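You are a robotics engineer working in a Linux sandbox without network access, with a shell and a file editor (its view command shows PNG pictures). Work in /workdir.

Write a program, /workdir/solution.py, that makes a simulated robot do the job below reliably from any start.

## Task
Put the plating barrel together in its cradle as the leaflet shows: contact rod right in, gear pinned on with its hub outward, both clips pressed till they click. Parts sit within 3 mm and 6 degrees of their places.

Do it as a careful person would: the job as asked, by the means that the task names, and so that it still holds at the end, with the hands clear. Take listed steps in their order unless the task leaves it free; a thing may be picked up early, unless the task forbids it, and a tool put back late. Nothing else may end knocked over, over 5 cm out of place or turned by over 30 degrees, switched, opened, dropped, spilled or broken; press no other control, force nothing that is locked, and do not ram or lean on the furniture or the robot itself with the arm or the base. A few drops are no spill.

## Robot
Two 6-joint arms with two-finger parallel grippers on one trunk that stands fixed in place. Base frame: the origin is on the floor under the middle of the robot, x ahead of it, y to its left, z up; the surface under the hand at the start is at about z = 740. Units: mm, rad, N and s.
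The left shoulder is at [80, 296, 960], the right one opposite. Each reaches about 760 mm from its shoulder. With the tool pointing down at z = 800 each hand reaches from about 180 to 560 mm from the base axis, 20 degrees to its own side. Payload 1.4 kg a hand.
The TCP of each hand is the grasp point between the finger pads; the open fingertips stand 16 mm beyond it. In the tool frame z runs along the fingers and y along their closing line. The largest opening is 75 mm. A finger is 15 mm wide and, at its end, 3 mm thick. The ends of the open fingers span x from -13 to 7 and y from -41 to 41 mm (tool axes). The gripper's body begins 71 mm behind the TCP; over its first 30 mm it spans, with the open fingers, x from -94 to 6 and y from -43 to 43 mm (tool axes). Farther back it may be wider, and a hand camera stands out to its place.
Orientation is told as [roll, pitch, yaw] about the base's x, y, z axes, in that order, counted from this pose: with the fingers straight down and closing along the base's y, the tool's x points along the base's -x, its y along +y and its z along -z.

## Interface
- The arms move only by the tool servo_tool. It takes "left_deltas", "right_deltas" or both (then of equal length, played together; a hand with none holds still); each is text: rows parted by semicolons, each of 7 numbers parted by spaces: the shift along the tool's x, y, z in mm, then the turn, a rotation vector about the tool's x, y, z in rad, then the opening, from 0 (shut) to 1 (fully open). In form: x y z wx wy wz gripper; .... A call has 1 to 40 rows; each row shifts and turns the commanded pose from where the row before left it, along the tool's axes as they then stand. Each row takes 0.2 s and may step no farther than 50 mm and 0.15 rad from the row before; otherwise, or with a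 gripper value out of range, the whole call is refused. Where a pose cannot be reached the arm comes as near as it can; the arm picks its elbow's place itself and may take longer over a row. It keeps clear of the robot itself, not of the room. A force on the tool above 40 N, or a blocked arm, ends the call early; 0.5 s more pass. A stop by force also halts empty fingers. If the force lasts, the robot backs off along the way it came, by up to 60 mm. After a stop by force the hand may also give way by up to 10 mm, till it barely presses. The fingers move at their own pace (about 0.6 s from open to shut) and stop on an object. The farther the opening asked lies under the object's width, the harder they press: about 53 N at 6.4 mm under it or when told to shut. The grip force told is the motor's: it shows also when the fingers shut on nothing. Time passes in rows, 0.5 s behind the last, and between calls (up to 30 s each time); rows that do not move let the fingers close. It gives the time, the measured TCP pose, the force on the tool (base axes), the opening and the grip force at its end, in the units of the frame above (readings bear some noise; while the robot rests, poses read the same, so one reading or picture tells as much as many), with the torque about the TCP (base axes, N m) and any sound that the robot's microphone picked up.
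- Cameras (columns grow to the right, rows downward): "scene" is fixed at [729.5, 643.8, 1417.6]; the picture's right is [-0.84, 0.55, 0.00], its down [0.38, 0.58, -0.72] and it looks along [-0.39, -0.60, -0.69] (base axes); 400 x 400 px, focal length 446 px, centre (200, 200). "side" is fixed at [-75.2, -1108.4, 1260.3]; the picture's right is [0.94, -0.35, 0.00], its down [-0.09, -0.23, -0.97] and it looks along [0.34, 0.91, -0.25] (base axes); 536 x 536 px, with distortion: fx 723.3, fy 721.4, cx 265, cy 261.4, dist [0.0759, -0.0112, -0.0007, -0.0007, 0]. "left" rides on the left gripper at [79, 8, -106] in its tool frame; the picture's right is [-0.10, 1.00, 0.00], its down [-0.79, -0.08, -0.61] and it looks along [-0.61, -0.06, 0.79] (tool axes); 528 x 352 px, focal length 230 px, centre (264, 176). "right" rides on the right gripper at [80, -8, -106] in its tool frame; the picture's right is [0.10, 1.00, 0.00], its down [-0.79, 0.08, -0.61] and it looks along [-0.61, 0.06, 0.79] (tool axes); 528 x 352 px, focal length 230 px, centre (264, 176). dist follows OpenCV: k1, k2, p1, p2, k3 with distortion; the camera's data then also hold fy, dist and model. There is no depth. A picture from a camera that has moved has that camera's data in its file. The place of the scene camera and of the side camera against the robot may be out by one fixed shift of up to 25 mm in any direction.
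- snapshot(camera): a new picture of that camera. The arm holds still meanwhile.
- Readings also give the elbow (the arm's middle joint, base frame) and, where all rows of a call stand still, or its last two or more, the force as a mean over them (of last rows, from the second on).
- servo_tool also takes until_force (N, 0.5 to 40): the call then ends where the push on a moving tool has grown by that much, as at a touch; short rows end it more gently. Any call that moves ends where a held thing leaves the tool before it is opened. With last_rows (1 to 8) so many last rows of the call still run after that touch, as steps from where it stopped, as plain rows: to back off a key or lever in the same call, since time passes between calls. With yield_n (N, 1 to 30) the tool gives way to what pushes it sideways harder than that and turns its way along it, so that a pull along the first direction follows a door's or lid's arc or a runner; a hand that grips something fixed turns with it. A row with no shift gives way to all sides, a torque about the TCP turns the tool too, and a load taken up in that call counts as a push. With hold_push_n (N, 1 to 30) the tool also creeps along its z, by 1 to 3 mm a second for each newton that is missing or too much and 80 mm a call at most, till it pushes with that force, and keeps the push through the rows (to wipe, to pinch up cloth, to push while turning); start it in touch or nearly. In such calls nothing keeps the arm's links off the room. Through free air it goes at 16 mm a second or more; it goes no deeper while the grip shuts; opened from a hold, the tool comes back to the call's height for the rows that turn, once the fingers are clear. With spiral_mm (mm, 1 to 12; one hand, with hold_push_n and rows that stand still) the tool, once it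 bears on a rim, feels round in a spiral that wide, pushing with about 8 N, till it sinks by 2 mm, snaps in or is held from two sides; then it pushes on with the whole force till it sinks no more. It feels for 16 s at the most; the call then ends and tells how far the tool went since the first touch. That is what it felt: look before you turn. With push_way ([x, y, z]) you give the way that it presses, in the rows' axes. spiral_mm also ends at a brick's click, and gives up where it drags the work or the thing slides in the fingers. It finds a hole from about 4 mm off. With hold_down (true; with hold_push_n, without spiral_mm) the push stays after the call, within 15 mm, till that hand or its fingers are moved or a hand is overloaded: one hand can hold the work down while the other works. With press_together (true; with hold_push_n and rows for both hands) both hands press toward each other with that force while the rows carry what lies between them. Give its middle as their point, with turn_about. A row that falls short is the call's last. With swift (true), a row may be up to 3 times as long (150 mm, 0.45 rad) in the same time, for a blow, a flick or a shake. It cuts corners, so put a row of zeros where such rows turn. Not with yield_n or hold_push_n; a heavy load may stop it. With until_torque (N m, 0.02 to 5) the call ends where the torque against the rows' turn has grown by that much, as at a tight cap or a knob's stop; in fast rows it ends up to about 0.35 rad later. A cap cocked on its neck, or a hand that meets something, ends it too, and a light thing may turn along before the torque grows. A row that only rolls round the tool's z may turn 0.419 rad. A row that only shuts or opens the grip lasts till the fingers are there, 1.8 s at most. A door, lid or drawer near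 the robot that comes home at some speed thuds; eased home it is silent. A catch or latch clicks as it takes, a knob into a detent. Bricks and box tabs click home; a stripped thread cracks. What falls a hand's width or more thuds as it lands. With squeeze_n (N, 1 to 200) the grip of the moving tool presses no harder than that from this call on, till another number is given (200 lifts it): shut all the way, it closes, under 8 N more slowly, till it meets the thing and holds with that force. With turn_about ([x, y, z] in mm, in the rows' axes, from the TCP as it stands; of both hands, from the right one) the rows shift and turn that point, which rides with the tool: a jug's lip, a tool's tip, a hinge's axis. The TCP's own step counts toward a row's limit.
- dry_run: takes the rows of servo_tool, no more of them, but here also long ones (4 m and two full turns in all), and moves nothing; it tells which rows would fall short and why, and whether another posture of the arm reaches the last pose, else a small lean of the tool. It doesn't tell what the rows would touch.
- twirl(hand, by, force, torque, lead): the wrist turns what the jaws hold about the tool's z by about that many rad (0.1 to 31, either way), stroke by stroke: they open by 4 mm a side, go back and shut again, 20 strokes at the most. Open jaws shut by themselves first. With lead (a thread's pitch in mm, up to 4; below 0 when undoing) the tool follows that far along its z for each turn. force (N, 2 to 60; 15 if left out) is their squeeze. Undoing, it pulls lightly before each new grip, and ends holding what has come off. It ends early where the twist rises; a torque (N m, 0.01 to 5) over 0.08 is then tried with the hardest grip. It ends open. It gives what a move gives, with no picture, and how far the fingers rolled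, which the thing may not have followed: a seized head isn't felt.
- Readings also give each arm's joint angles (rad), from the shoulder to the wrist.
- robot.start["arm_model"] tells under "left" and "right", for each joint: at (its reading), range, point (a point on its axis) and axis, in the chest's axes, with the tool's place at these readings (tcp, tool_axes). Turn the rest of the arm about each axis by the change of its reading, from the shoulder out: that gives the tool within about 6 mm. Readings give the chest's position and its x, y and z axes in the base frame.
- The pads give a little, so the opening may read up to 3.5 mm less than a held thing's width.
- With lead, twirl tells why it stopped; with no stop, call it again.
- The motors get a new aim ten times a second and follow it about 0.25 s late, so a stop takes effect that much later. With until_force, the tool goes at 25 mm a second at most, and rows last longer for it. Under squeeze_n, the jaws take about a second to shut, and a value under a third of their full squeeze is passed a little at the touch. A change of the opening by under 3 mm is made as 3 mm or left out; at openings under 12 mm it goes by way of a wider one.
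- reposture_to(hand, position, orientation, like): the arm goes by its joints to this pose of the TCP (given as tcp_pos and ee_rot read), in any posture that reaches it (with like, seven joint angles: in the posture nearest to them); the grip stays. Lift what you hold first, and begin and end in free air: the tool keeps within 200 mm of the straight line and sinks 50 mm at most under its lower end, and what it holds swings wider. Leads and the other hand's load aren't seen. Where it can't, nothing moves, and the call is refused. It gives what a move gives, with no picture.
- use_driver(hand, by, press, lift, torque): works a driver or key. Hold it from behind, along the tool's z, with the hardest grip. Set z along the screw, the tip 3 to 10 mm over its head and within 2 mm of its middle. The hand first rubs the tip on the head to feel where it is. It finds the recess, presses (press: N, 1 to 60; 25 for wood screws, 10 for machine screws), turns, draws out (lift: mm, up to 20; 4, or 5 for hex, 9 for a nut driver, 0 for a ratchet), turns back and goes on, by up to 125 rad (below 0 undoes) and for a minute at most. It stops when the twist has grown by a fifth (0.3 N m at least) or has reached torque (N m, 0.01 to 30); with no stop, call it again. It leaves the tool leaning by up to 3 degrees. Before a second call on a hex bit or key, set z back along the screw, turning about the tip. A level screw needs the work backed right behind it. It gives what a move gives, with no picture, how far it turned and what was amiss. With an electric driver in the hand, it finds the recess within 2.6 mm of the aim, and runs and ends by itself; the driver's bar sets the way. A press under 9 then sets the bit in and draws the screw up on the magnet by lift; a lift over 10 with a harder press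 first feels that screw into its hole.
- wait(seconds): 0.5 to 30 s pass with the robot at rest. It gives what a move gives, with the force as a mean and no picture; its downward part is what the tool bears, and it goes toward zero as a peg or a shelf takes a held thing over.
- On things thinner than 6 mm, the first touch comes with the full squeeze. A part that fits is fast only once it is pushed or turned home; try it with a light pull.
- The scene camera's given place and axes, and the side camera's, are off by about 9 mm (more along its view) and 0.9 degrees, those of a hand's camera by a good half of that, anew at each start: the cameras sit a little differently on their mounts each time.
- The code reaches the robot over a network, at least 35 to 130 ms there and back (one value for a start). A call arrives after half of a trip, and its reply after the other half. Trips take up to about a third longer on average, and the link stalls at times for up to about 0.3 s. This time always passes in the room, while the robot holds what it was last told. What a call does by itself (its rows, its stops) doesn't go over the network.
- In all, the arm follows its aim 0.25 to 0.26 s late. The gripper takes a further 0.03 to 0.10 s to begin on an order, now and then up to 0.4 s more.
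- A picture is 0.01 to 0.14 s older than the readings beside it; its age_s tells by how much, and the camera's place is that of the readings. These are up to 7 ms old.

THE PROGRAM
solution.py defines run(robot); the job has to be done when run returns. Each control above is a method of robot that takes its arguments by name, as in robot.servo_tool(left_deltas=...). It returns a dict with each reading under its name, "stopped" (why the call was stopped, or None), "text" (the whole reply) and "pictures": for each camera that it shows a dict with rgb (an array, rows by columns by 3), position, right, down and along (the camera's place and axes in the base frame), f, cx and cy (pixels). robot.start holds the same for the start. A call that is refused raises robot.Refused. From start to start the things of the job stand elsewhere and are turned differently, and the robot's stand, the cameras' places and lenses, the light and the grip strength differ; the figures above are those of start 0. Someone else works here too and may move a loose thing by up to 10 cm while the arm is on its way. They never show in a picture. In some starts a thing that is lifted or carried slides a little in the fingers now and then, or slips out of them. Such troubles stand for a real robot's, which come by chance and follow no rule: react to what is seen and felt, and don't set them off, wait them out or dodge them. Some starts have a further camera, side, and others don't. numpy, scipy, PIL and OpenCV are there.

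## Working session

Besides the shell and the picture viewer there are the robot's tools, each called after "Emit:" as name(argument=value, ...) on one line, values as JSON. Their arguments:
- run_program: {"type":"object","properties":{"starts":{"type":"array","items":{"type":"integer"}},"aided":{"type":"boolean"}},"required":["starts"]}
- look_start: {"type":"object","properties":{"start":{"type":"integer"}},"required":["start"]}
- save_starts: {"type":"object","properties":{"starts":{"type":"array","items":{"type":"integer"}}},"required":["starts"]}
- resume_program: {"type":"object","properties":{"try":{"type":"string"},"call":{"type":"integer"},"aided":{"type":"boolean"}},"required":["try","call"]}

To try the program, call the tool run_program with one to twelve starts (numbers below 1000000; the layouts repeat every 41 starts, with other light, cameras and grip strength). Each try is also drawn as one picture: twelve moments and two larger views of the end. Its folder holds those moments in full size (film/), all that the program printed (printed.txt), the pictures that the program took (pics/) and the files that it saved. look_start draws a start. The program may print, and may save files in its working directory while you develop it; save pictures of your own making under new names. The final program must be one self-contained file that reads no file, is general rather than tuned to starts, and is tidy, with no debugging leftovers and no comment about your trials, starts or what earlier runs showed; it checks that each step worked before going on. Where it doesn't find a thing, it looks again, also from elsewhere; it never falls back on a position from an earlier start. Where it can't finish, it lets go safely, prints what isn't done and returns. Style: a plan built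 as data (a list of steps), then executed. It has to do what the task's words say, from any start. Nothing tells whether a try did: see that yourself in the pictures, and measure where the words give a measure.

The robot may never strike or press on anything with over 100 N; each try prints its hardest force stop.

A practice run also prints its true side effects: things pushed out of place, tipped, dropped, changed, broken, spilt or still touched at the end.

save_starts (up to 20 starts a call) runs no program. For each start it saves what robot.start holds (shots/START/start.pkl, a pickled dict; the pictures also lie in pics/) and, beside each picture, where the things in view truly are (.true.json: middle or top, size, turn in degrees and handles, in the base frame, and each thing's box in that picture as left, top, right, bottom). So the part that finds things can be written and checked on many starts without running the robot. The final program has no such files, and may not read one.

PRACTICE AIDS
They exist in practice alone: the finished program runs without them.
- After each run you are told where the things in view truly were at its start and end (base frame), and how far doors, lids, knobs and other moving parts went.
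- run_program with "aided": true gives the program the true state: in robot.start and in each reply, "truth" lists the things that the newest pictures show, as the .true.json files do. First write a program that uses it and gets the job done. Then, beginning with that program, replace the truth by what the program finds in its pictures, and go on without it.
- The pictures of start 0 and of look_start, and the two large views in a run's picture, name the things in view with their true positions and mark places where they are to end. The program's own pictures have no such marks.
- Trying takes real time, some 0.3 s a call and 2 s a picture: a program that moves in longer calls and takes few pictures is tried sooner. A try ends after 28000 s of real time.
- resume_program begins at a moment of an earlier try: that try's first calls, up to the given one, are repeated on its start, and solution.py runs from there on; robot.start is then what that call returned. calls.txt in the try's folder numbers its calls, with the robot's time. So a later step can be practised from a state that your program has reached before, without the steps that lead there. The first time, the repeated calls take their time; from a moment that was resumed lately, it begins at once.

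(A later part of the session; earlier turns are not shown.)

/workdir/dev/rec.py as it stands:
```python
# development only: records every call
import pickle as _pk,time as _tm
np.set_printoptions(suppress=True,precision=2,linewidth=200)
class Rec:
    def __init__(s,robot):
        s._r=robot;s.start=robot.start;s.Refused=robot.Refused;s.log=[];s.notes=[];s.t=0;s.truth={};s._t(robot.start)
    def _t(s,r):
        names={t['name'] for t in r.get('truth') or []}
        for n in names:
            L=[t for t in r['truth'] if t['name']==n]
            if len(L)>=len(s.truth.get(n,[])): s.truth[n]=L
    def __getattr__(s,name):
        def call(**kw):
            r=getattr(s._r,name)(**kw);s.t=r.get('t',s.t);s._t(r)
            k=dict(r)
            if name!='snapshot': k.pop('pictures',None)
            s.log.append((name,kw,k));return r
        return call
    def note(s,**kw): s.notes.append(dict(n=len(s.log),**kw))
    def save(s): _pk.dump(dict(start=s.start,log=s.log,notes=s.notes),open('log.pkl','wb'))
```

```bash
cd /workdir && cp -r src dev/src_022; ls runs | grep -E "^01[2-6]|^020" | tr '\n' ' '; echo; sed -n '/STEP 1/,/STEP 2/p' runs/020_start20/trace.txt | cut -c1-230; sed -n '/STEP 0/,/STEP 1/p' runs/020_start22/trace.txt | cut -c1-230
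```

```text
012_start2 012_start35 012_start8 013_start2 013_start35 013_start8 014_start14 014_start2 014_start26 014_start35 014_start8 014_start9 015_start1 015_start14 015_start2 015_start22 015_start3 015_start5 015_start9 016_start1 016_start10 016_start19 016_start22 016_start25 016_start5 016_start6 016_start7 020_start20 020_start22 020_start25 020_start28 
109  225s STEP 1 contact rod right in
111  230s locate contact rod 0.54 [100 172 -53] [-2.1 -0.7 -0.2]
111  230s choose left direct merit 0.7 width 6 lean 21 spot cpu 34
113  235s  pregrasp q 0.44 [1.3 1.0 0.4][0.2 0.0 0.1] [-0.7  0.3  0.1]
120  243s  lower -0.4 miss [2.3 -0.4 0.4] F [3 0 3]
121  244s  grip 0 -> 4.8
125  252s   move 149:147.2[-2.5 -0.7]F-0 x2 aside [0.0 0.0 0.0] trim [1.5 1.2 -0.3]
126  252s  drum 0.00/0  mouth [0.0 0.0 0.0] [0.0 0.0 0.0]
126  252s  measured False ERR [-1.9 -3.3 -1.5]
128  259s  drum 0.47/292  mouth [-0.0 0.5 -0.2] [-0.1 -0.2 0.0]
130  262s  drum 0.57/216  mouth [-0.1 0.1 -0.2] [-0.0 0.0 0.1]
131  270s  watch 0.55/85[-0.8 -0.3 0.5] 0.48/153[-0.9 -0.0 0.4] tip [-4.6 -1.4 4.9] turn [-0.6 0.2 -0.7] ERR [-5.4 -4.7 2.5]
136  275s   move 142:139.7[0.8 -0.5]F1 x5 aside [0.0 0.0 0.0] trim [1.7 1.2 3.8]
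144  283s  advance False 139:137.4[-1.4 -1.0]F0 136:135.2[-1.4 -1.1]F-1 134:133.0[1.6 2.0]F1 132:131.3[0.8 0.2]F1 129:130.3[0.8 -0.5]F2 121:126.1[4.0 -2.6]F0 113:116.7[4.7 -0.4]F-0 105:109.0[5.0 -0.1]F1
146  286s   move 114:116.1[3.3 1.6]F-1 x2 aside [2.8 0.0 0.0] trim [-2.9 1.3 3.4]
149  289s  advance False 106:110.1[2.1 1.2]F1 98:107.4[2.2 -0.1]F4 90:105.6[3.2 -3.1]F6
151  291s   move 114:117.6[4.0 1.9]F-1 x2 aside [-2.8 0.0 0.0] trim [-5.7 1.4 2.0]
154  294s  advance False 106:112.2[2.4 1.2]F1 98:107.7[1.2 -0.1]F4 90:106.6[2.3 -2.9]F6
156  297s   move 114:116.7[-0.0 3.0]F-1 x2 aside [0.0 0.0 -2.8] trim [-6.3 1.4 -1.5]
159  300s  advance False 106:110.5[-2.3 0.2]F1 98:107.7[-2.3 -3.5]F4 90:105.8[0.3 -5.1]F6
161  303s   move 114:116.7[-4.7 -2.6]F-0 x2 aside [0.0 0.0 2.8] trim [-1.9 1.5 3.5]
162  304s  advance False 106:111.6[-5.8 -2.4]F1
164  307s   move 114:114.4[-1.5 2.3]F-1 x2 aside [5.6 0.0 0.0] trim [0.4 1.5 1.8]
167  310s  advance False 106:108.7[-3.4 0.6]F2 98:106.6[0.1 -1.1]F4 90:105.3[1.8 -5.3]F6
169  312s   move 111:111.3[0.6 1.1]F-0 x2 aside [8.4 0.0 0.0] trim [1.7 1.5 0.9]
171  314s  advance False 103:107.0[0.5 -1.2]F5 95:105.8[2.2 -3.9]F6
173  317s   move 111:111.4[-1.3 -2.4]F-1 x2 aside [2.8 0.0 0.0] trim [2.8 1.5 4.1]
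175  319s  advance False 103:107.6[-1.6 -3.2]F2 95:106.2[-0.5 -5.0]F4
177  321s   move 111:111.5[-0.5 2.4]F0 x2 aside [5.6 0.0 -2.8] trim [2.2 1.5 1.2]
179  323s  advance False 103:107.4[-1.0 0.5]F3 95:105.7[0.6 -2.9]F7
181  326s   move 111:110.7[-1.2 -2.4]F-1 x2 aside [5.6 0.0 2.8] trim [0.4 1.5 1.5]
182  327s  advance False 103:107.5[-2.4 -4.2]F3
184  329s   move 111:110.7[0.5 1.2]F1 x2 aside [11.2 0.0 0.0] trim [0.6 1.5 0.2]
186  331s  advance False 103:107.0[0.0 -0.1]F4 95:105.5[1.1 -3.3]F7
188  334s   move 111:112.0[0.2 -2.3]F-0 x2 aside [0.0 0.0 0.0] trim [3.1 1.6 4.1]
191  337s  advance False 103:108.0[1.6 -1.0]F2 95:105.9[3.7 -2.6]F6 87:104.6[3.8 -4.8]F8
192  339s   move 145:143.1[2.7 -0.3]F-1 x1 aside [0.0 0.0 0.0] trim [0.0 0.0 0.0]
194  341s   move 149:148.3[-0.4 -1.4]F0 x2 aside [0.0 0.0 0.0] trim [-0.6 2.0 0.6]
195  341s  drum 0.00/0  mouth [0.0 0.0 0.0] [0.0 0.0 0.0]
195  341s  measured False ERR [-2.2 -2.0 2.3]
197  349s  drum 0.55/197  mouth [0.3 0.6 -0.6] [-0.2 -0.2 -0.3]
199  353s  drum 0.80/98  mouth [1.4 -1.8 0.1] [-0.1 0.0 0.2]
200  360s  watch 0.57/156[-1.0 -0.1 0.2] 0.62/49[-0.5 -0.2 0.8] tip [6.0 1.8 -4.5] turn [1.8 -0.2 1.5] ERR [1.7 -1.3 0.4]
203  364s   move 142:141.8[-0.2 0.1]F0 x3 aside [0.0 0.0 0.0] trim [1.0 2.1 3.8]
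218  379s  advance True 139:139.4[-2.9 -0.1]F0 136:136.6[-1.1 1.2]F1 134:132.6[-0.8 2.7]F0 132:130.9[-0.5 1.4]F1 124:123.5[-0.8 0.7]F1 116:115.3[-1.1 0.5]F0 108:107.8[-1.2 0.6]F1 100:98.5[-1.4 0.6]F1 .. 68:68.9[-0.9 0.3]F2 60:61.4
220  382s  grip 25 -> 24.7
223  389s  drum 0.62/238  mouth [-1.1 1.6 -0.4] [0.2 -0.1 0.4]
223  389s inspect True q 0.57 [-2.0 55.7 -1.1] [-2.0 -2.2 1.5] [([0.0, 99.0, -1.0], -149.0, 87)]
223  389s press
226  404s  drum 0.87/9  mouth [0.0 0.0 0.0] [0.0 0.0 0.0]
226  404s  measured False 
230  409s   move 62:61.9[-1.7 -1.1]F1 x4 aside [0.0 0.0 0.0] trim [-0.0 1.6 0.4]
238  418s  advance True 54:53.8[-2.3 -3.1]F2 46:46.6[-1.9 -0.8]F3 38:37.1[-0.6 -0.3]F3 30:29.3[-0.5 -0.9]F2 22:21.2[-1.4 -0.9]F3 14:13.7[-1.8 -1.9]F2 6:5.1[-2.7 -1.4]F2 4:2.9[-1.8 -1.2]F2
244  424s  push True 0:-0.4[-1.2 -0.2]F2 -3:-3.5[-1.4 -0.3]F3 -7:-4.6[-0.1 -0.5]F5 -10:-5.7[0.5 -0.8]F8 -14:-6.4[2.9 -3.7]F8 -17:-7.1[4.3 -8.5]F9
247  430s  drum 0.58/113  mouth [-0.4 -3.5 -0.4] [0.1 0.2 -0.1]
247  430s inspect True q 0.73 [-0.3 -0.6 -0.2] [1.8 -1.9 0.7] [([0.0, 43.0, 0.0], -179.0, 90)]
247  430s STEP 2 gear onto the shaft, hub outward
 45  132s STEP 0 baffle into its slot
 47  139s locate baffle 0.75 [-120 128 -22] [ 0.8 -1.2  0.5]
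 47  139s choose left direct merit 2.4 width 4 lean 18 spot cpu 32
 49  145s  pregrasp q 0.53 [-1.8 -2.2 0.0][-0.1 0.0 1.2] [2.6 0.9 0.5]
 56  153s  lower -0.3 miss [-0.4 0.7 0.3] F [-1 -0 2]
 57  154s  grip 0 -> 3.1
 61  162s   move 102:102.8[-1.5 -0.6]F0 x2 aside [0.0 0.0 0.0] trim [1.9 0.6 -0.9]
 62  162s  drum 0.56/265  mouth [-0.3 2.1 -0.9] [-0.2 0.1 -0.1]
 62  162s  measured False ERR [4.9 -0.7 0.2]
 64  168s  drum 0.40/144  mouth [-1.2 0.9 -0.5] [0.1 0.0 0.5]
 66  175s  drum 0.59/238  mouth [-1.4 1.6 -0.1] [-0.0 0.1 0.3]
 67  180s  watch 0.59/78[-0.2 -1.0 0.2] 0.68/100[-0.5 -0.5 0.7] tip [-4.0 -0.2 0.5] turn [-0.1 0.2 0.1] ERR [-0.0 -0.8 0.8]
 69  183s   move 94:94.5[-0.3 -0.5]F1 x2 aside [0.0 0.0 0.0] trim [2.9 1.2 -0.9]
 78  192s  advance False 92:92.8[0.4 -0.8]F2 89:90.2[-1.2 -0.2]F1 87:88.9[0.3 -0.8]F2 84:85.8[-0.4 0.8]F1 82:83.8[0.3 1.0]F1 79:81.6[0.2 0.9]F2 77:79.1[0.1 -0.1]F3 74:76.2[0.1 0.0]F5 72:75.7[2.3 0.1]F8
 79  195s  rub True x1 75.7 -> 71.5 F-1 [0.7 0.3]
 90  205s  advance False 69:71.1[0.7 1.2]F1 67:68.3[0.6 1.3]F2 59:60.5[0.5 1.5]F1 51:53.4[0.0 0.5]F2 43:45.6[0.2 -0.1]F2 35:36.6[-0.2 -0.2]F2 27:28.5[0.2 1.0]F1 19:21.3[0.2 1.6]F1 11:13.0[-0.3 0.6]F2 3:5.4[-0.5 1.0]F6 0:4.8[-0.1 1
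 93  214s  rub False x3 4.8 -> 4.4 F12 [-0.2 0.7]
 95  216s   move 10:8.0[0.4 0.7]F-3 x2 aside [1.4 0.0 0.0] trim [2.8 1.7 -0.9]
 98  219s  advance False 6:6.2[-0.9 0.6]F-0 3:5.1[-1.3 0.6]F6 1:4.6[-1.4 0.9]F10
101  228s  rub False x3 4.6 -> 4.6 F11 [-1.3 1.3]
103  230s   move 10:6.6[1.1 0.3]F-3 x2 aside [-1.4 0.0 0.0] trim [1.9 2.2 -0.9]
107  234s  advance False 7:6.1[1.0 0.0]F0 5:5.6[0.9 0.8]F5 2:5.0[0.5 0.4]F7 -0:4.3[0.3 0.2]F10
110  243s  rub False x3 4.3 -> 4.3 F12 [0.6 0.6]
112  246s   move 10:8.2[0.7 -0.4]F-3 x2 aside [0.0 2.4 0.0] trim [1.5 2.7 -0.9]
115  249s  advance False 6:5.9[-0.2 -1.1]F0 3:5.0[-0.4 -1.3]F5 1:4.5[-0.4 -1.5]F12
118  258s  rub False x3 4.5 -> 4.5 F9 [-0.1 -1.5]
120  260s   move 10:8.5[-0.8 1.1]F-3 x2 aside [0.0 -2.4 0.0] trim [2.7 2.0 -0.9]
123  263s  advance False 5:6.1[-1.7 0.9]F-1 3:5.0[-1.2 2.1]F5 0:4.6[-1.3 2.0]F9
126  272s  rub False x3 4.6 -> 4.4 F10 [-0.3 2.6]
128  274s   move 10:9.1[0.2 0.7]F-3 x2 aside [2.8 0.0 0.0] trim [2.9 0.9 -0.9]
131  277s  advance False 5:5.8[-2.1 0.8]F-0 2:5.1[-2.5 0.7]F5 -0:4.6[-2.4 1.0]F9
134  286s  rub False x3 4.6 -> 4.6 F13 [-2.8 1.2]
136  288s   move 10:6.8[1.3 -1.0]F-3 x2 aside [-2.8 0.0 0.0] trim [1.7 1.0 -0.9]
140  292s  advance False 7:5.7[1.4 -0.4]F0 5:5.2[1.1 -0.8]F1 2:5.1[1.2 -0.3]F7 -0:4.3[0.9 -1.1]F10
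143  301s  rub False x3 4.3 -> 4.0 F11 [2.0 0.3]
144  304s   move 98:94.8[-3.0 0.3]F-5 x1 aside [-2.8 0.0 0.0] trim [0.0 0.0 0.0]
146  306s   move 102:103.1[-0.7 0.1]F-4 x2 aside [0.0 0.0 0.0] trim [2.8 -0.4 1.0]
147  306s  drum 0.19/254  mouth [0.0 0.0 0.0] [0.0 0.0 0.0]
147  306s  measured False ERR [-0.2 1.3 98.1]
149  314s  drum 0.12/133  mouth [0.0 0.0 0.0] [0.0 0.0 0.0]
151  317s  drum 0.13/181  mouth [0.0 0.0 0.0] [0.0 0.0 0.0]
152  324s  watch 0.14/91[-0.0 -0.9 0.4] 0.11/95[0.1 -0.9 0.4] tip [0.1 0.1 -0.1] turn [0.1 0.0 0.0] ERR [-0.1 2.4 97.0]
155  328s   move 94:94.2[-0.3 0.5]F-2 x3 aside [0.0 0.0 0.0] trim [5.6 -2.0 1.0]
176  348s  advance True 92:91.8[-0.5 -0.1]F-1 89:88.8[-0.9 0.5]F-2 87:87.8[0.4 0.1]F-2 84:85.9[0.6 -0.4]F-2 82:83.1[0.1 -0.8]F-0 79:80.7[0.0 -0.7]F-1 77:78.6[0.4 -0.7]F-1 74:76.9[1.1 -1.0]F2 .. 11:14.7[0.6 -0.9]F2 3:6.5[0.7 -1.2]F
176  348s  push True 
177  348s  drum 0.54/306  mouth [0.4 -0.1 -1.3] [0.0 0.7 -0.0]
177  348s  in line True [0.0 -0.4 48.6]
179  351s  grip 23 -> 23.1
182  360s  drum 0.49/181  mouth [0.9 -0.4 -0.3] [-0.0 0.2 -0.2]
182  360s inspect True q 0.36 [-1.2 -0.3 -1.4] [0.5 -0.2 -0.4] [([1.0, 1.0, 4.0], -67.0, 90)]
182  360s STEP 1 contact rod right in
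```

```bash
cd /workdir; wc -l src/*.py; ls runs | tail -20; cat dev/mk.sh; cat dev/sm.sh
```

```text
   182 src/a_geometry.py
   250 src/b_vision.py
   120 src/c_arms.py
   142 src/d_shapes.py
   157 src/d_things.py
   175 src/e_motion.py
   143 src/f_sight.py
   292 src/g_look.py
   111 src/h_plan.py
   174 src/i_handle.py
   350 src/j_assemble.py
  2096 total
016_start5
016_start6
016_start7
017_start10
017_start14
017_start19
017_start2
017_start25
017_start7
018_start10
018_start14
018_start2
018_start25
018_start7
020_start20
020_start22
020_start25
020_start28
021_start20
022_start20
#!/bin/bash
# usage: mk.sh extra.py  -> dev build of solution.py
cd /workdir; cat src/*.py dev/rec.py "$@" > solution.py; python -m py_compile solution.py
#!/bin/bash
# per-step summary of runs: sm.sh 020
cd /workdir/runs; for d in $1_*; do echo -n "${d#*start}: "; awk '/STEP/{if(s!="")printf "%s| ",o; s=$4; o=substr("brgpdcc",$4+1,1)" "} /advance False/{o=o"a"} /push False/{o=o"P"} / rub /{o=o"r"} / watch /{o=o"w"} /s press/{o=o"p"} /TROUBLE/{o=o"T"} /choose.*detour/{o=o"d"} /s rake$/{o=o"K"} END{printf "%s  %s\n",o,$2}' $d/trace.txt; done
```

```bash
cd /workdir; cat src/j_assemble.py
```

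```text
# ---------------------------------------------------------------- putting parts in

@dataclass(eq=False)
class Course:
    """The straight way on which a hand brings what it holds, or its fingertips, to a step's seat."""

    arm: Arm
    step: Step
    seat: np.ndarray          # where the held frame ends, in the drum's frame
    tip: np.ndarray           # the point that leads, in the held frame
    drum: np.ndarray          # the drum's pose as this hand last saw it
    known: np.ndarray = None  # and what is known of that
    watched: bool = False     # whether the other hand has seen it
    aside: np.ndarray = 0.0   # how far beside the way it feels
    told: float = 0.0         # the depth last commanded

    def tool(self, depth):
        return self.drum @ shift(self.aside - np.multiply.outer(depth, self.step.way)) @ self.seat @ inv(self.arm.held)

    @property
    def point(self):
        return put(self.arm.held, self.tip)

    @property
    def way(self):
        return self.drum[:3, :3] @ self.step.way

    @property
    def reached(self):
        return (put(self.tool(0), self.point) - put(self.arm.tool(), self.point)) @ self.way

    @property
    def push(self):
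        return -self.arm.force @ self.way

    @property
    def strain(self):
        """The push, and how far the hand trails its command, in one figure."""
        return self.push + 0.5 * (self.reached - self.told + self.arm.trim[:3] @ self.way)


class Assembler(Handler):
    TRIES = 8
    GRAIN = sure(0.3, 0.3, 0.3, 0.003, 0.003, 0.003)    # no picture tells a pose more finely
    FEELERS = ((1, 0), (-1, 0), (0, 1), (0, -1), (2, 0), (-2, 0), (0, 2), (0, -2), (1, 1), (-1, -1), (-1, 1), (1, -1))

    def __init__(self, robot):
        super().__init__(robot)
        self.done = {}

    def see_drum(self, sight, step):
        """The drum's frame as this picture shows it, and what is known of that."""
        held = [(arm.thing.kind.shape, arm.tool() @ arm.held) for arm in self.arms.values() if arm.thing]
        held += [(gripper_shape(arm.side, arm.width), arm.tool()) for arm in self.arms.values() if arm is not sight.arm]
        covers = sight.covers(self.in_the_way(["drum"]) + held, 0.8)
        drum, known = self.drum, sure(2, 2, 2, 0.01, 0.01, 0.01)
        for reach, prior in ((4, known), (12, known / 6)):
            fit = sight.fit(DRUM, self.drum, covers, prior, reach)
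            if fit.quality > 0.25 + reach / 200 and fit.amount > 7 * reach:
                drum, known = sight.camera @ fit.pose, prior + chained(fit.information, self.GRAIN)
                break
        return self.by_ribs(sight, step, drum, held) if step.clicks else drum, known

    def by_ribs(self, sight, step, drum, held):
        """Shift the drum's frame till a clip's seat lies between the door's ribs, seen by where their red ends."""
        x, y, side = combos(np.arange(-20, 21, 2), RIBS, (-1, 1))
        facing = side * (put(inv(drum), sight.camera[:3, 3])[1] - y) > 0
        edges, outward = put(drum, np.c_[x, y + 1.4 * side, 58.2 - 2 * facing]), np.outer(side, drum[:3, 1])
        clips = [(CLIP.shape, drum @ inv(self.drum) @ thing.pose) for done, thing in self.done.items() if done.clicks]
        weights = sight.shows(edges + outward, sight.covers(held + clips, 1.2)) * np.where(y * step.seat[1, 3] > 0, 1, 0.15)
        shifts = np.arange(-5, 5.1, 0.2)

        def redness(out):
            points = put(inv(sight.camera), edges + out * outward + shifts[:, None, None] * drum[:3, 1])
            return sight.picture.at(sight.picture.chroma[..., 0], sight.picture.project(points)).clip(max=0.7) @ weights

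        fall = (redness(-0.9) - redness(0.9)) / max(weights.sum(), 12)
        peak = np.maximum(0, fall - 0.6 * fall.max())
        return drum @ shift(0, shifts @ peak / peak.sum(), 0) if fall.max() > 0.08 else drum

    def watch(self, course):
        """Let the other hand see, from two sides, how the held part stands to the drum; corrects both by that."""
        arm, step, kind = course.arm, course.step, course.arm.thing.kind
        part = first = inv(course.drum) @ arm.tool() @ arm.held
        hold, frame_known = self.hold(arm, 2.5, 0.035), turned(course.known, part)
        known = chained(hold, frame_known)
        target, closing = put(arm.tool() @ arm.held, kind.tip), arm.tool()[:3, 1]
        liking = lambda directions: np.abs(directions @ closing) + 0.4 * np.minimum(directions[:, 2], 0.5)
        for _ in range(2):
            sight = self.look_at(target, (170, 270), liking)
            if sight is None:
                break
            drum, unsure = self.see_drum(sight, step)
            view, unsure = inv(sight.camera) @ drum @ part, turned(unsure, part)
            others = [(shape, drum @ inv(self.drum) @ pose) for shape, pose in self.in_the_way()]
            covers = sight.covers(others + [(gripper_shape(arm.side, arm.width), drum @ part @ inv(arm.held))], 1.5)
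            mark, fit, prior = self.fit_held(sight, arm, view, covers, known, unsure)
            if mark > 0.25:
                if prior is not known:
                    hold = self.hold(arm, 5, 0.15)
                part = part @ twist(np.linalg.solve(prior, chained(prior, unsure) @ untwist(inv(view) @ fit.pose)))
                known = prior + chained(fit.information, unsure, self.GRAIN)
                avoided = np.c_[step.way, unit(sight.camera[:3, 3] - target)]
                liking = lambda directions: -((directions @ avoided) ** 2) @ (0.5, 1)
        arm.held = arm.held @ twist(np.linalg.solve(hold, chained(hold, frame_known) @ untwist(inv(first) @ part)))
        course.drum = arm.tool() @ arm.held @ inv(part)
        self.park(self.other(arm))

    def measure(self, course):
        """Bring the hold and the drum's pose up to date with the hand's own camera; false if that leaves doubt."""
        sight, thing = self.snap(course.arm), course.arm.thing
        steady = thing and thing.kind.plain and self.see_held(sight)
        course.drum, course.known = self.see_drum(sight, course.step)
        mouth = shift(put(course.seat, course.tip) - course.step.entry * course.step.way)
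        spread = np.linalg.inv(turned(course.known, mouth))[:3, :3]
        return steady and np.trace(spread) - course.step.way @ spread @ course.step.way < 1.3 ** 2

    def move(self, course, depth, tries=0, *free):
        course.told = depth
        if tries:
            self.aim(course.arm, course.tool(depth), course.point, tries, *free)
        else:
            self.glide(course.arm, course.tool(depth), rest=0)

    def line_up(self, course, short, doubtful):
        """Measure close before the mouth, and come into line with it."""
        arm, step = course.arm, course.step
        self.move(course, step.entry + 13, 1)
        course.watched = not self.measure(course) or doubtful
        if course.watched:
            self.watch(course)
        postures, reach = arm.reach(course.tool(np.linspace(short, step.entry, 3)))
        if reach.min() < 0.02 or self.room(arm, postures, arm.width, but=[arm.thing], alone=True).min() < -4:
            raise Trouble(f"the {step.kind.name} has slid in the fingers")
        if not course.watched:
            self.move(course, step.entry + 7, 2, course.way, 2)
            course.drum, course.known = self.see_drum(self.snap(arm), step)
        self.move(course, step.entry + 5.5, 4, course.way, 2)

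    def advance(self, course, end):
        """Go on in strides to a depth; false if something holds the hand up before it, or pushes it aside."""
        arm, step = course.arm, course.step
        while course.reached > end:
            guided = course.reached < step.entry - step.throat
            self.move(course, course.told - (np.clip(course.reached - end, 2.5, 8) if guided else 2.5))
            inside = course.reached < step.entry - 3
            if course.strain > (10.5 if guided else 7):
                break
            miss = self.miss(arm, course.tool(course.told), course.point, course.way)
            if inside and np.linalg.norm(miss) > 3.8 + guided:
                break
            self.correct(arm, course.tool(course.told), course.point, miss, 1.8 * inside)
        return course.reached <= end

    def bear(self, course, force):
        """Push along the way, from where the hand has got to."""
        arm = course.arm
        goal = arm.pressing(course.tool(course.reached), course.point, force * course.way)
        self.follow(arm, thread([arm.aimed, goal.clip(LOW + 0.01, HIGH - 0.01)], ease(2)), rest=0)

    def push_home(self, course):
        """Push with the step's force; false if a click was due and did not come."""
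        step = course.step
        if step.clicks:
            if not course.watched:
                self.measure(course)
            self.move(course, 4, 4, course.way, 2)
            self.advance(course, 2)
        for force in np.arange(4, step.force + 5, 2.5):
            if course.push > step.force or course.reached < -12 or step.clicks and self.clicked:
                break
            self.bear(course, force)
        self.move(course, course.reached)
        return self.clicked or not step.clicks

    def rub(self, course):
        """Rub a plate that is held up to and fro along its slot; true if it then sinks."""
        before, swing = course.reached, np.outer(np.sin(np.arange(1, 13) * np.pi / 6), course.drum[:3, 0])
        for reach in (3, 4.5, -6):
            self.follow(course.arm, course.arm.reach(shift(reach * swing) @ course.tool(course.told))[0], rest=0)
            if course.reached < before - 2:
                return True
            if np.linalg.norm(self.miss(course.arm, course.tool(course.told), course.point, course.way)) > 5:
                break
        return False

    def feel_in(self, course, short, tries):
        """Advance to the seat and push the part home, or stop short of it; wherever it is held up, try to the side."""
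        step, stuck, self.clicked = course.step, np.inf, False
        while not (self.advance(course, short + min(4, step.entry / 3)) and (short or self.push_home(course))):
            if step.slotted and self.rub(course):
                continue
            if max(course.reached, 0) < stuck - 3.5:
                stuck = max(course.reached, 0)
                x, y = step.plays[int(stuck < step.entry - 4.5)]
                feelers = dict.fromkeys((i * x, j * y) for i, j in self.FEELERS)
                untried = [course.aside + a * EX + b * np.cross(EX, step.way) for a, b in feelers if a or b][:tries]
            if not untried:
                return False
            course.aside = untried.pop(0)
            self.move(course, stuck + 5.5, 1, course.way)
        return True

    def in_line(self, course):
        """Whether the hand's camera shows the part on the line of its slot, and not beside it."""
        part = inv(self.see_drum(self.snap(course.arm), course.step)[0]) @ course.arm.tool() @ course.arm.held
        return abs(put(part, course.step.kind.heel[0])[1] - course.seat[1, 3]) < 3.2

    def put_in(self, arm, step, seat, short):
        """Bring the held part to its seat, or as near as its grip allows, and let go."""
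        course, hover = Course(arm, step, seat, step.kind.tip, self.drum), step.entry + self.HOVER
        self.travel(arm, arm.reach(course.tool(hover))[0])
        for attempt in range(3):
            course.aside, arm.way_out = np.zeros(3), course.tool(hover)
            self.line_up(course, short, attempt > 0)
            if self.feel_in(course, short, 6 + 3 * attempt) and (not step.slotted or self.in_line(course)):
                arm.way_out = course.tool(max(short + 32, min(step.entry, 45)))
                self.let_go(arm, "placed", 1.0)
                return
            arm.trim = np.zeros(6)
            self.move(course, step.entry + 9)
        raise Trouble(f"the {step.kind.name} would not go in")

    def inspect(self, step, thing):
        """Look at a part that was put in; gives its pose in the drum's frame, or None if it is not seen there."""
        kind = step.kind
        highest = put(self.drum @ step.seat, np.vstack(kind.shape.hulls))[:, 2].max()
        top = np.r_[put(self.drum @ step.seat, kind.heel[0])[:2], highest + 2]
        sight = self.look_at(top, (150, 200), lambda directions: np.abs(directions) @ step.view, [thing])
        if sight is None:
            return None
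        drum = self.see_drum(sight, step)[0]
        others = [(DRUM, drum)] + [(other.kind.shape, drum @ inv(self.drum) @ other.pose)
                                   for other in self.done.values() if other is not thing]
        covers, back = sight.covers(others, -0.3), inv(sight.camera) @ drum
        prior = turned(sure(*(0.9 + 3 * np.abs(step.way)), 0.03, 0.03, 0.03), frame(step.seat[:3, :3], np.zeros(3)))
        guesses = [shift(-depth * step.way) @ step.seat for depth in np.arange(0, min(step.entry + 5, 64), 3.0)]
        views = back @ np.array(guesses + [step.seat @ move for move in step.ajar])
        fits = [Fit(kind.shape, sight.picture, covers, view, view, prior, (2, 1.2, 0.7, 0.5)) for view in views]
        marks = [sight.rate(kind, fit, covers) * (1.1 if fit is fits[0] else 1) for fit in fits]
        return inv(back) @ fits[np.argmax(marks)].pose if max(marks) > 0.2 else None

    def press(self, step, thing, depth):
        """Push a part home with the fingertips."""
        heel, opening = step.kind.heel
        rolls, leans = combos(np.arange(24) * 15 * DEG, np.arange(-42, 73, 6) * DEG)
        facing = frame(np.c_[EX, np.cross(step.way, EX), step.way], put(step.seat, heel))
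        seats = facing @ spin(2, rolls) @ spin(1, -leans)
        holds = shift(np.where(leans > 0, 7.0, -6.5) * np.minimum(1, np.abs(leans) / 0.1), 0, 16.2)
        ways = self.drum @ shift(-np.outer([0, depth + 4, depth + self.HOVER], step.way)) @ (seats @ inv(holds))[:, None]
        close = ["drum"] + list(self.done.values())
        merits = [self.fitness(arm, ways, np.full(len(ways), opening), [thing], close) - np.abs(leans - 0.2)
                  for arm in self.arms.values()]
        hand, k = np.unravel_index(np.argmax(merits), (2, len(ways)))
        if merits[hand][k] == -np.inf:
            raise Trouble(f"no hand can press the {step.kind.name}")
        arm = self.arms[HANDS[hand]]
        course = Course(arm, step, seats[k], np.zeros(3), self.drum)
        self.take(arm)
        arm.opening, arm.held = opening, holds[k]
        arm.way_out = course.tool(depth + self.HOVER)
        self.travel(arm, arm.reach(arm.way_out)[0])
        self.measure(course)
        self.move(course, depth + 6, 3)
        self.advance(course, 3)
        self.push_home(course)
        self.back_out(arm)

    def settle(self, step, thing):
        """See that a part that was put in is home. If it isn't, press it, or else leave it to be taken anew."""
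        pressed = 0
        for _ in range(6):
            pose = self.inspect(step, thing)
            if pose is None:
                continue
            thing.pose = self.drum @ pose
            points = np.vstack(step.kind.shape.hulls)
            off = put(step.seat, points) - put(pose, points)
            depths = off @ step.way - 0.9 * bool(pressed)
            ajar = np.linalg.norm(np.cross(off.mean(0), step.way)) > 3
            tilt = np.linalg.norm(np.cross(untwist(pose @ inv(step.seat))[3:], step.way))
            if depths.mean() < 1.9 and depths.max() < 3.3 and tilt < 0.09 and not ajar:
                return
            if pressed == 3 or ajar and step.ajar:
                break
            if depths.mean() > 1:
                self.press(step, thing, depths.max())
                pressed += 1
        if pose is None:
            thing.state, thing.trust, thing.pose = "loose", 0.0, None
        elif step.way[2]:
            thing.state, thing.trust, thing.lift = "loose", 0.4, max(LIFT, step.entry + 15)
        raise Trouble(f"the {step.kind.name} is not in its place")

    def carry_out(self, step):
        thing = None
        for _ in range(self.TRIES):
            try:
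                for arm in self.arms.values():
                    if arm.thing:
                        self.put_away(arm)
                while thing is None or thing.state != "placed":
                    thing = self.locate(step.kind)
                    choice, direct = self.choose(thing, step)
                    if choice.merit == -np.inf:
                        self.rake(thing)
                        raise Trouble(f"no hand could take the {step.kind.name} where it lay")
                    self.take_up(thing, choice)
                    if direct:
                        self.put_in(choice.arm, step, choice.goal, step.kind.shorts[choice.grip])
                    else:
                        thing.detours += 1
                        self.set_down(choice.arm, choice.goal)
                        thing.shunned = 0.0
                if not step.clicks:
                    self.settle(step, thing)
                self.done[step] = thing
                return
            except TROUBLES as trouble:
                print(f"{step.name}: {trouble}")
                self.recover()
        raise Trouble(f"gave up on the {step.kind.name}")

    def finish(self):
        """Set down what is still held and take the hands away."""
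        for arm in self.arms.values():
            for _ in range(2):
                try:
                    if arm.thing:
                        self.put_away(arm)
                    self.park(arm)
                    break
                except TROUBLES as trouble:
                    print(trouble)
                    self.recover()


def run(robot):
    assembler = Assembler(robot)
    try:
        assembler.survey()
        for step in PLAN:
            assembler.carry_out(step)
    except TROUBLES as trouble:
        print(trouble)
    assembler.finish()
    undone = [step.name for step in PLAN if step not in assembler.done]
    print("Not done: " + "; ".join(undone) if undone else "The barrel is put together.")
```

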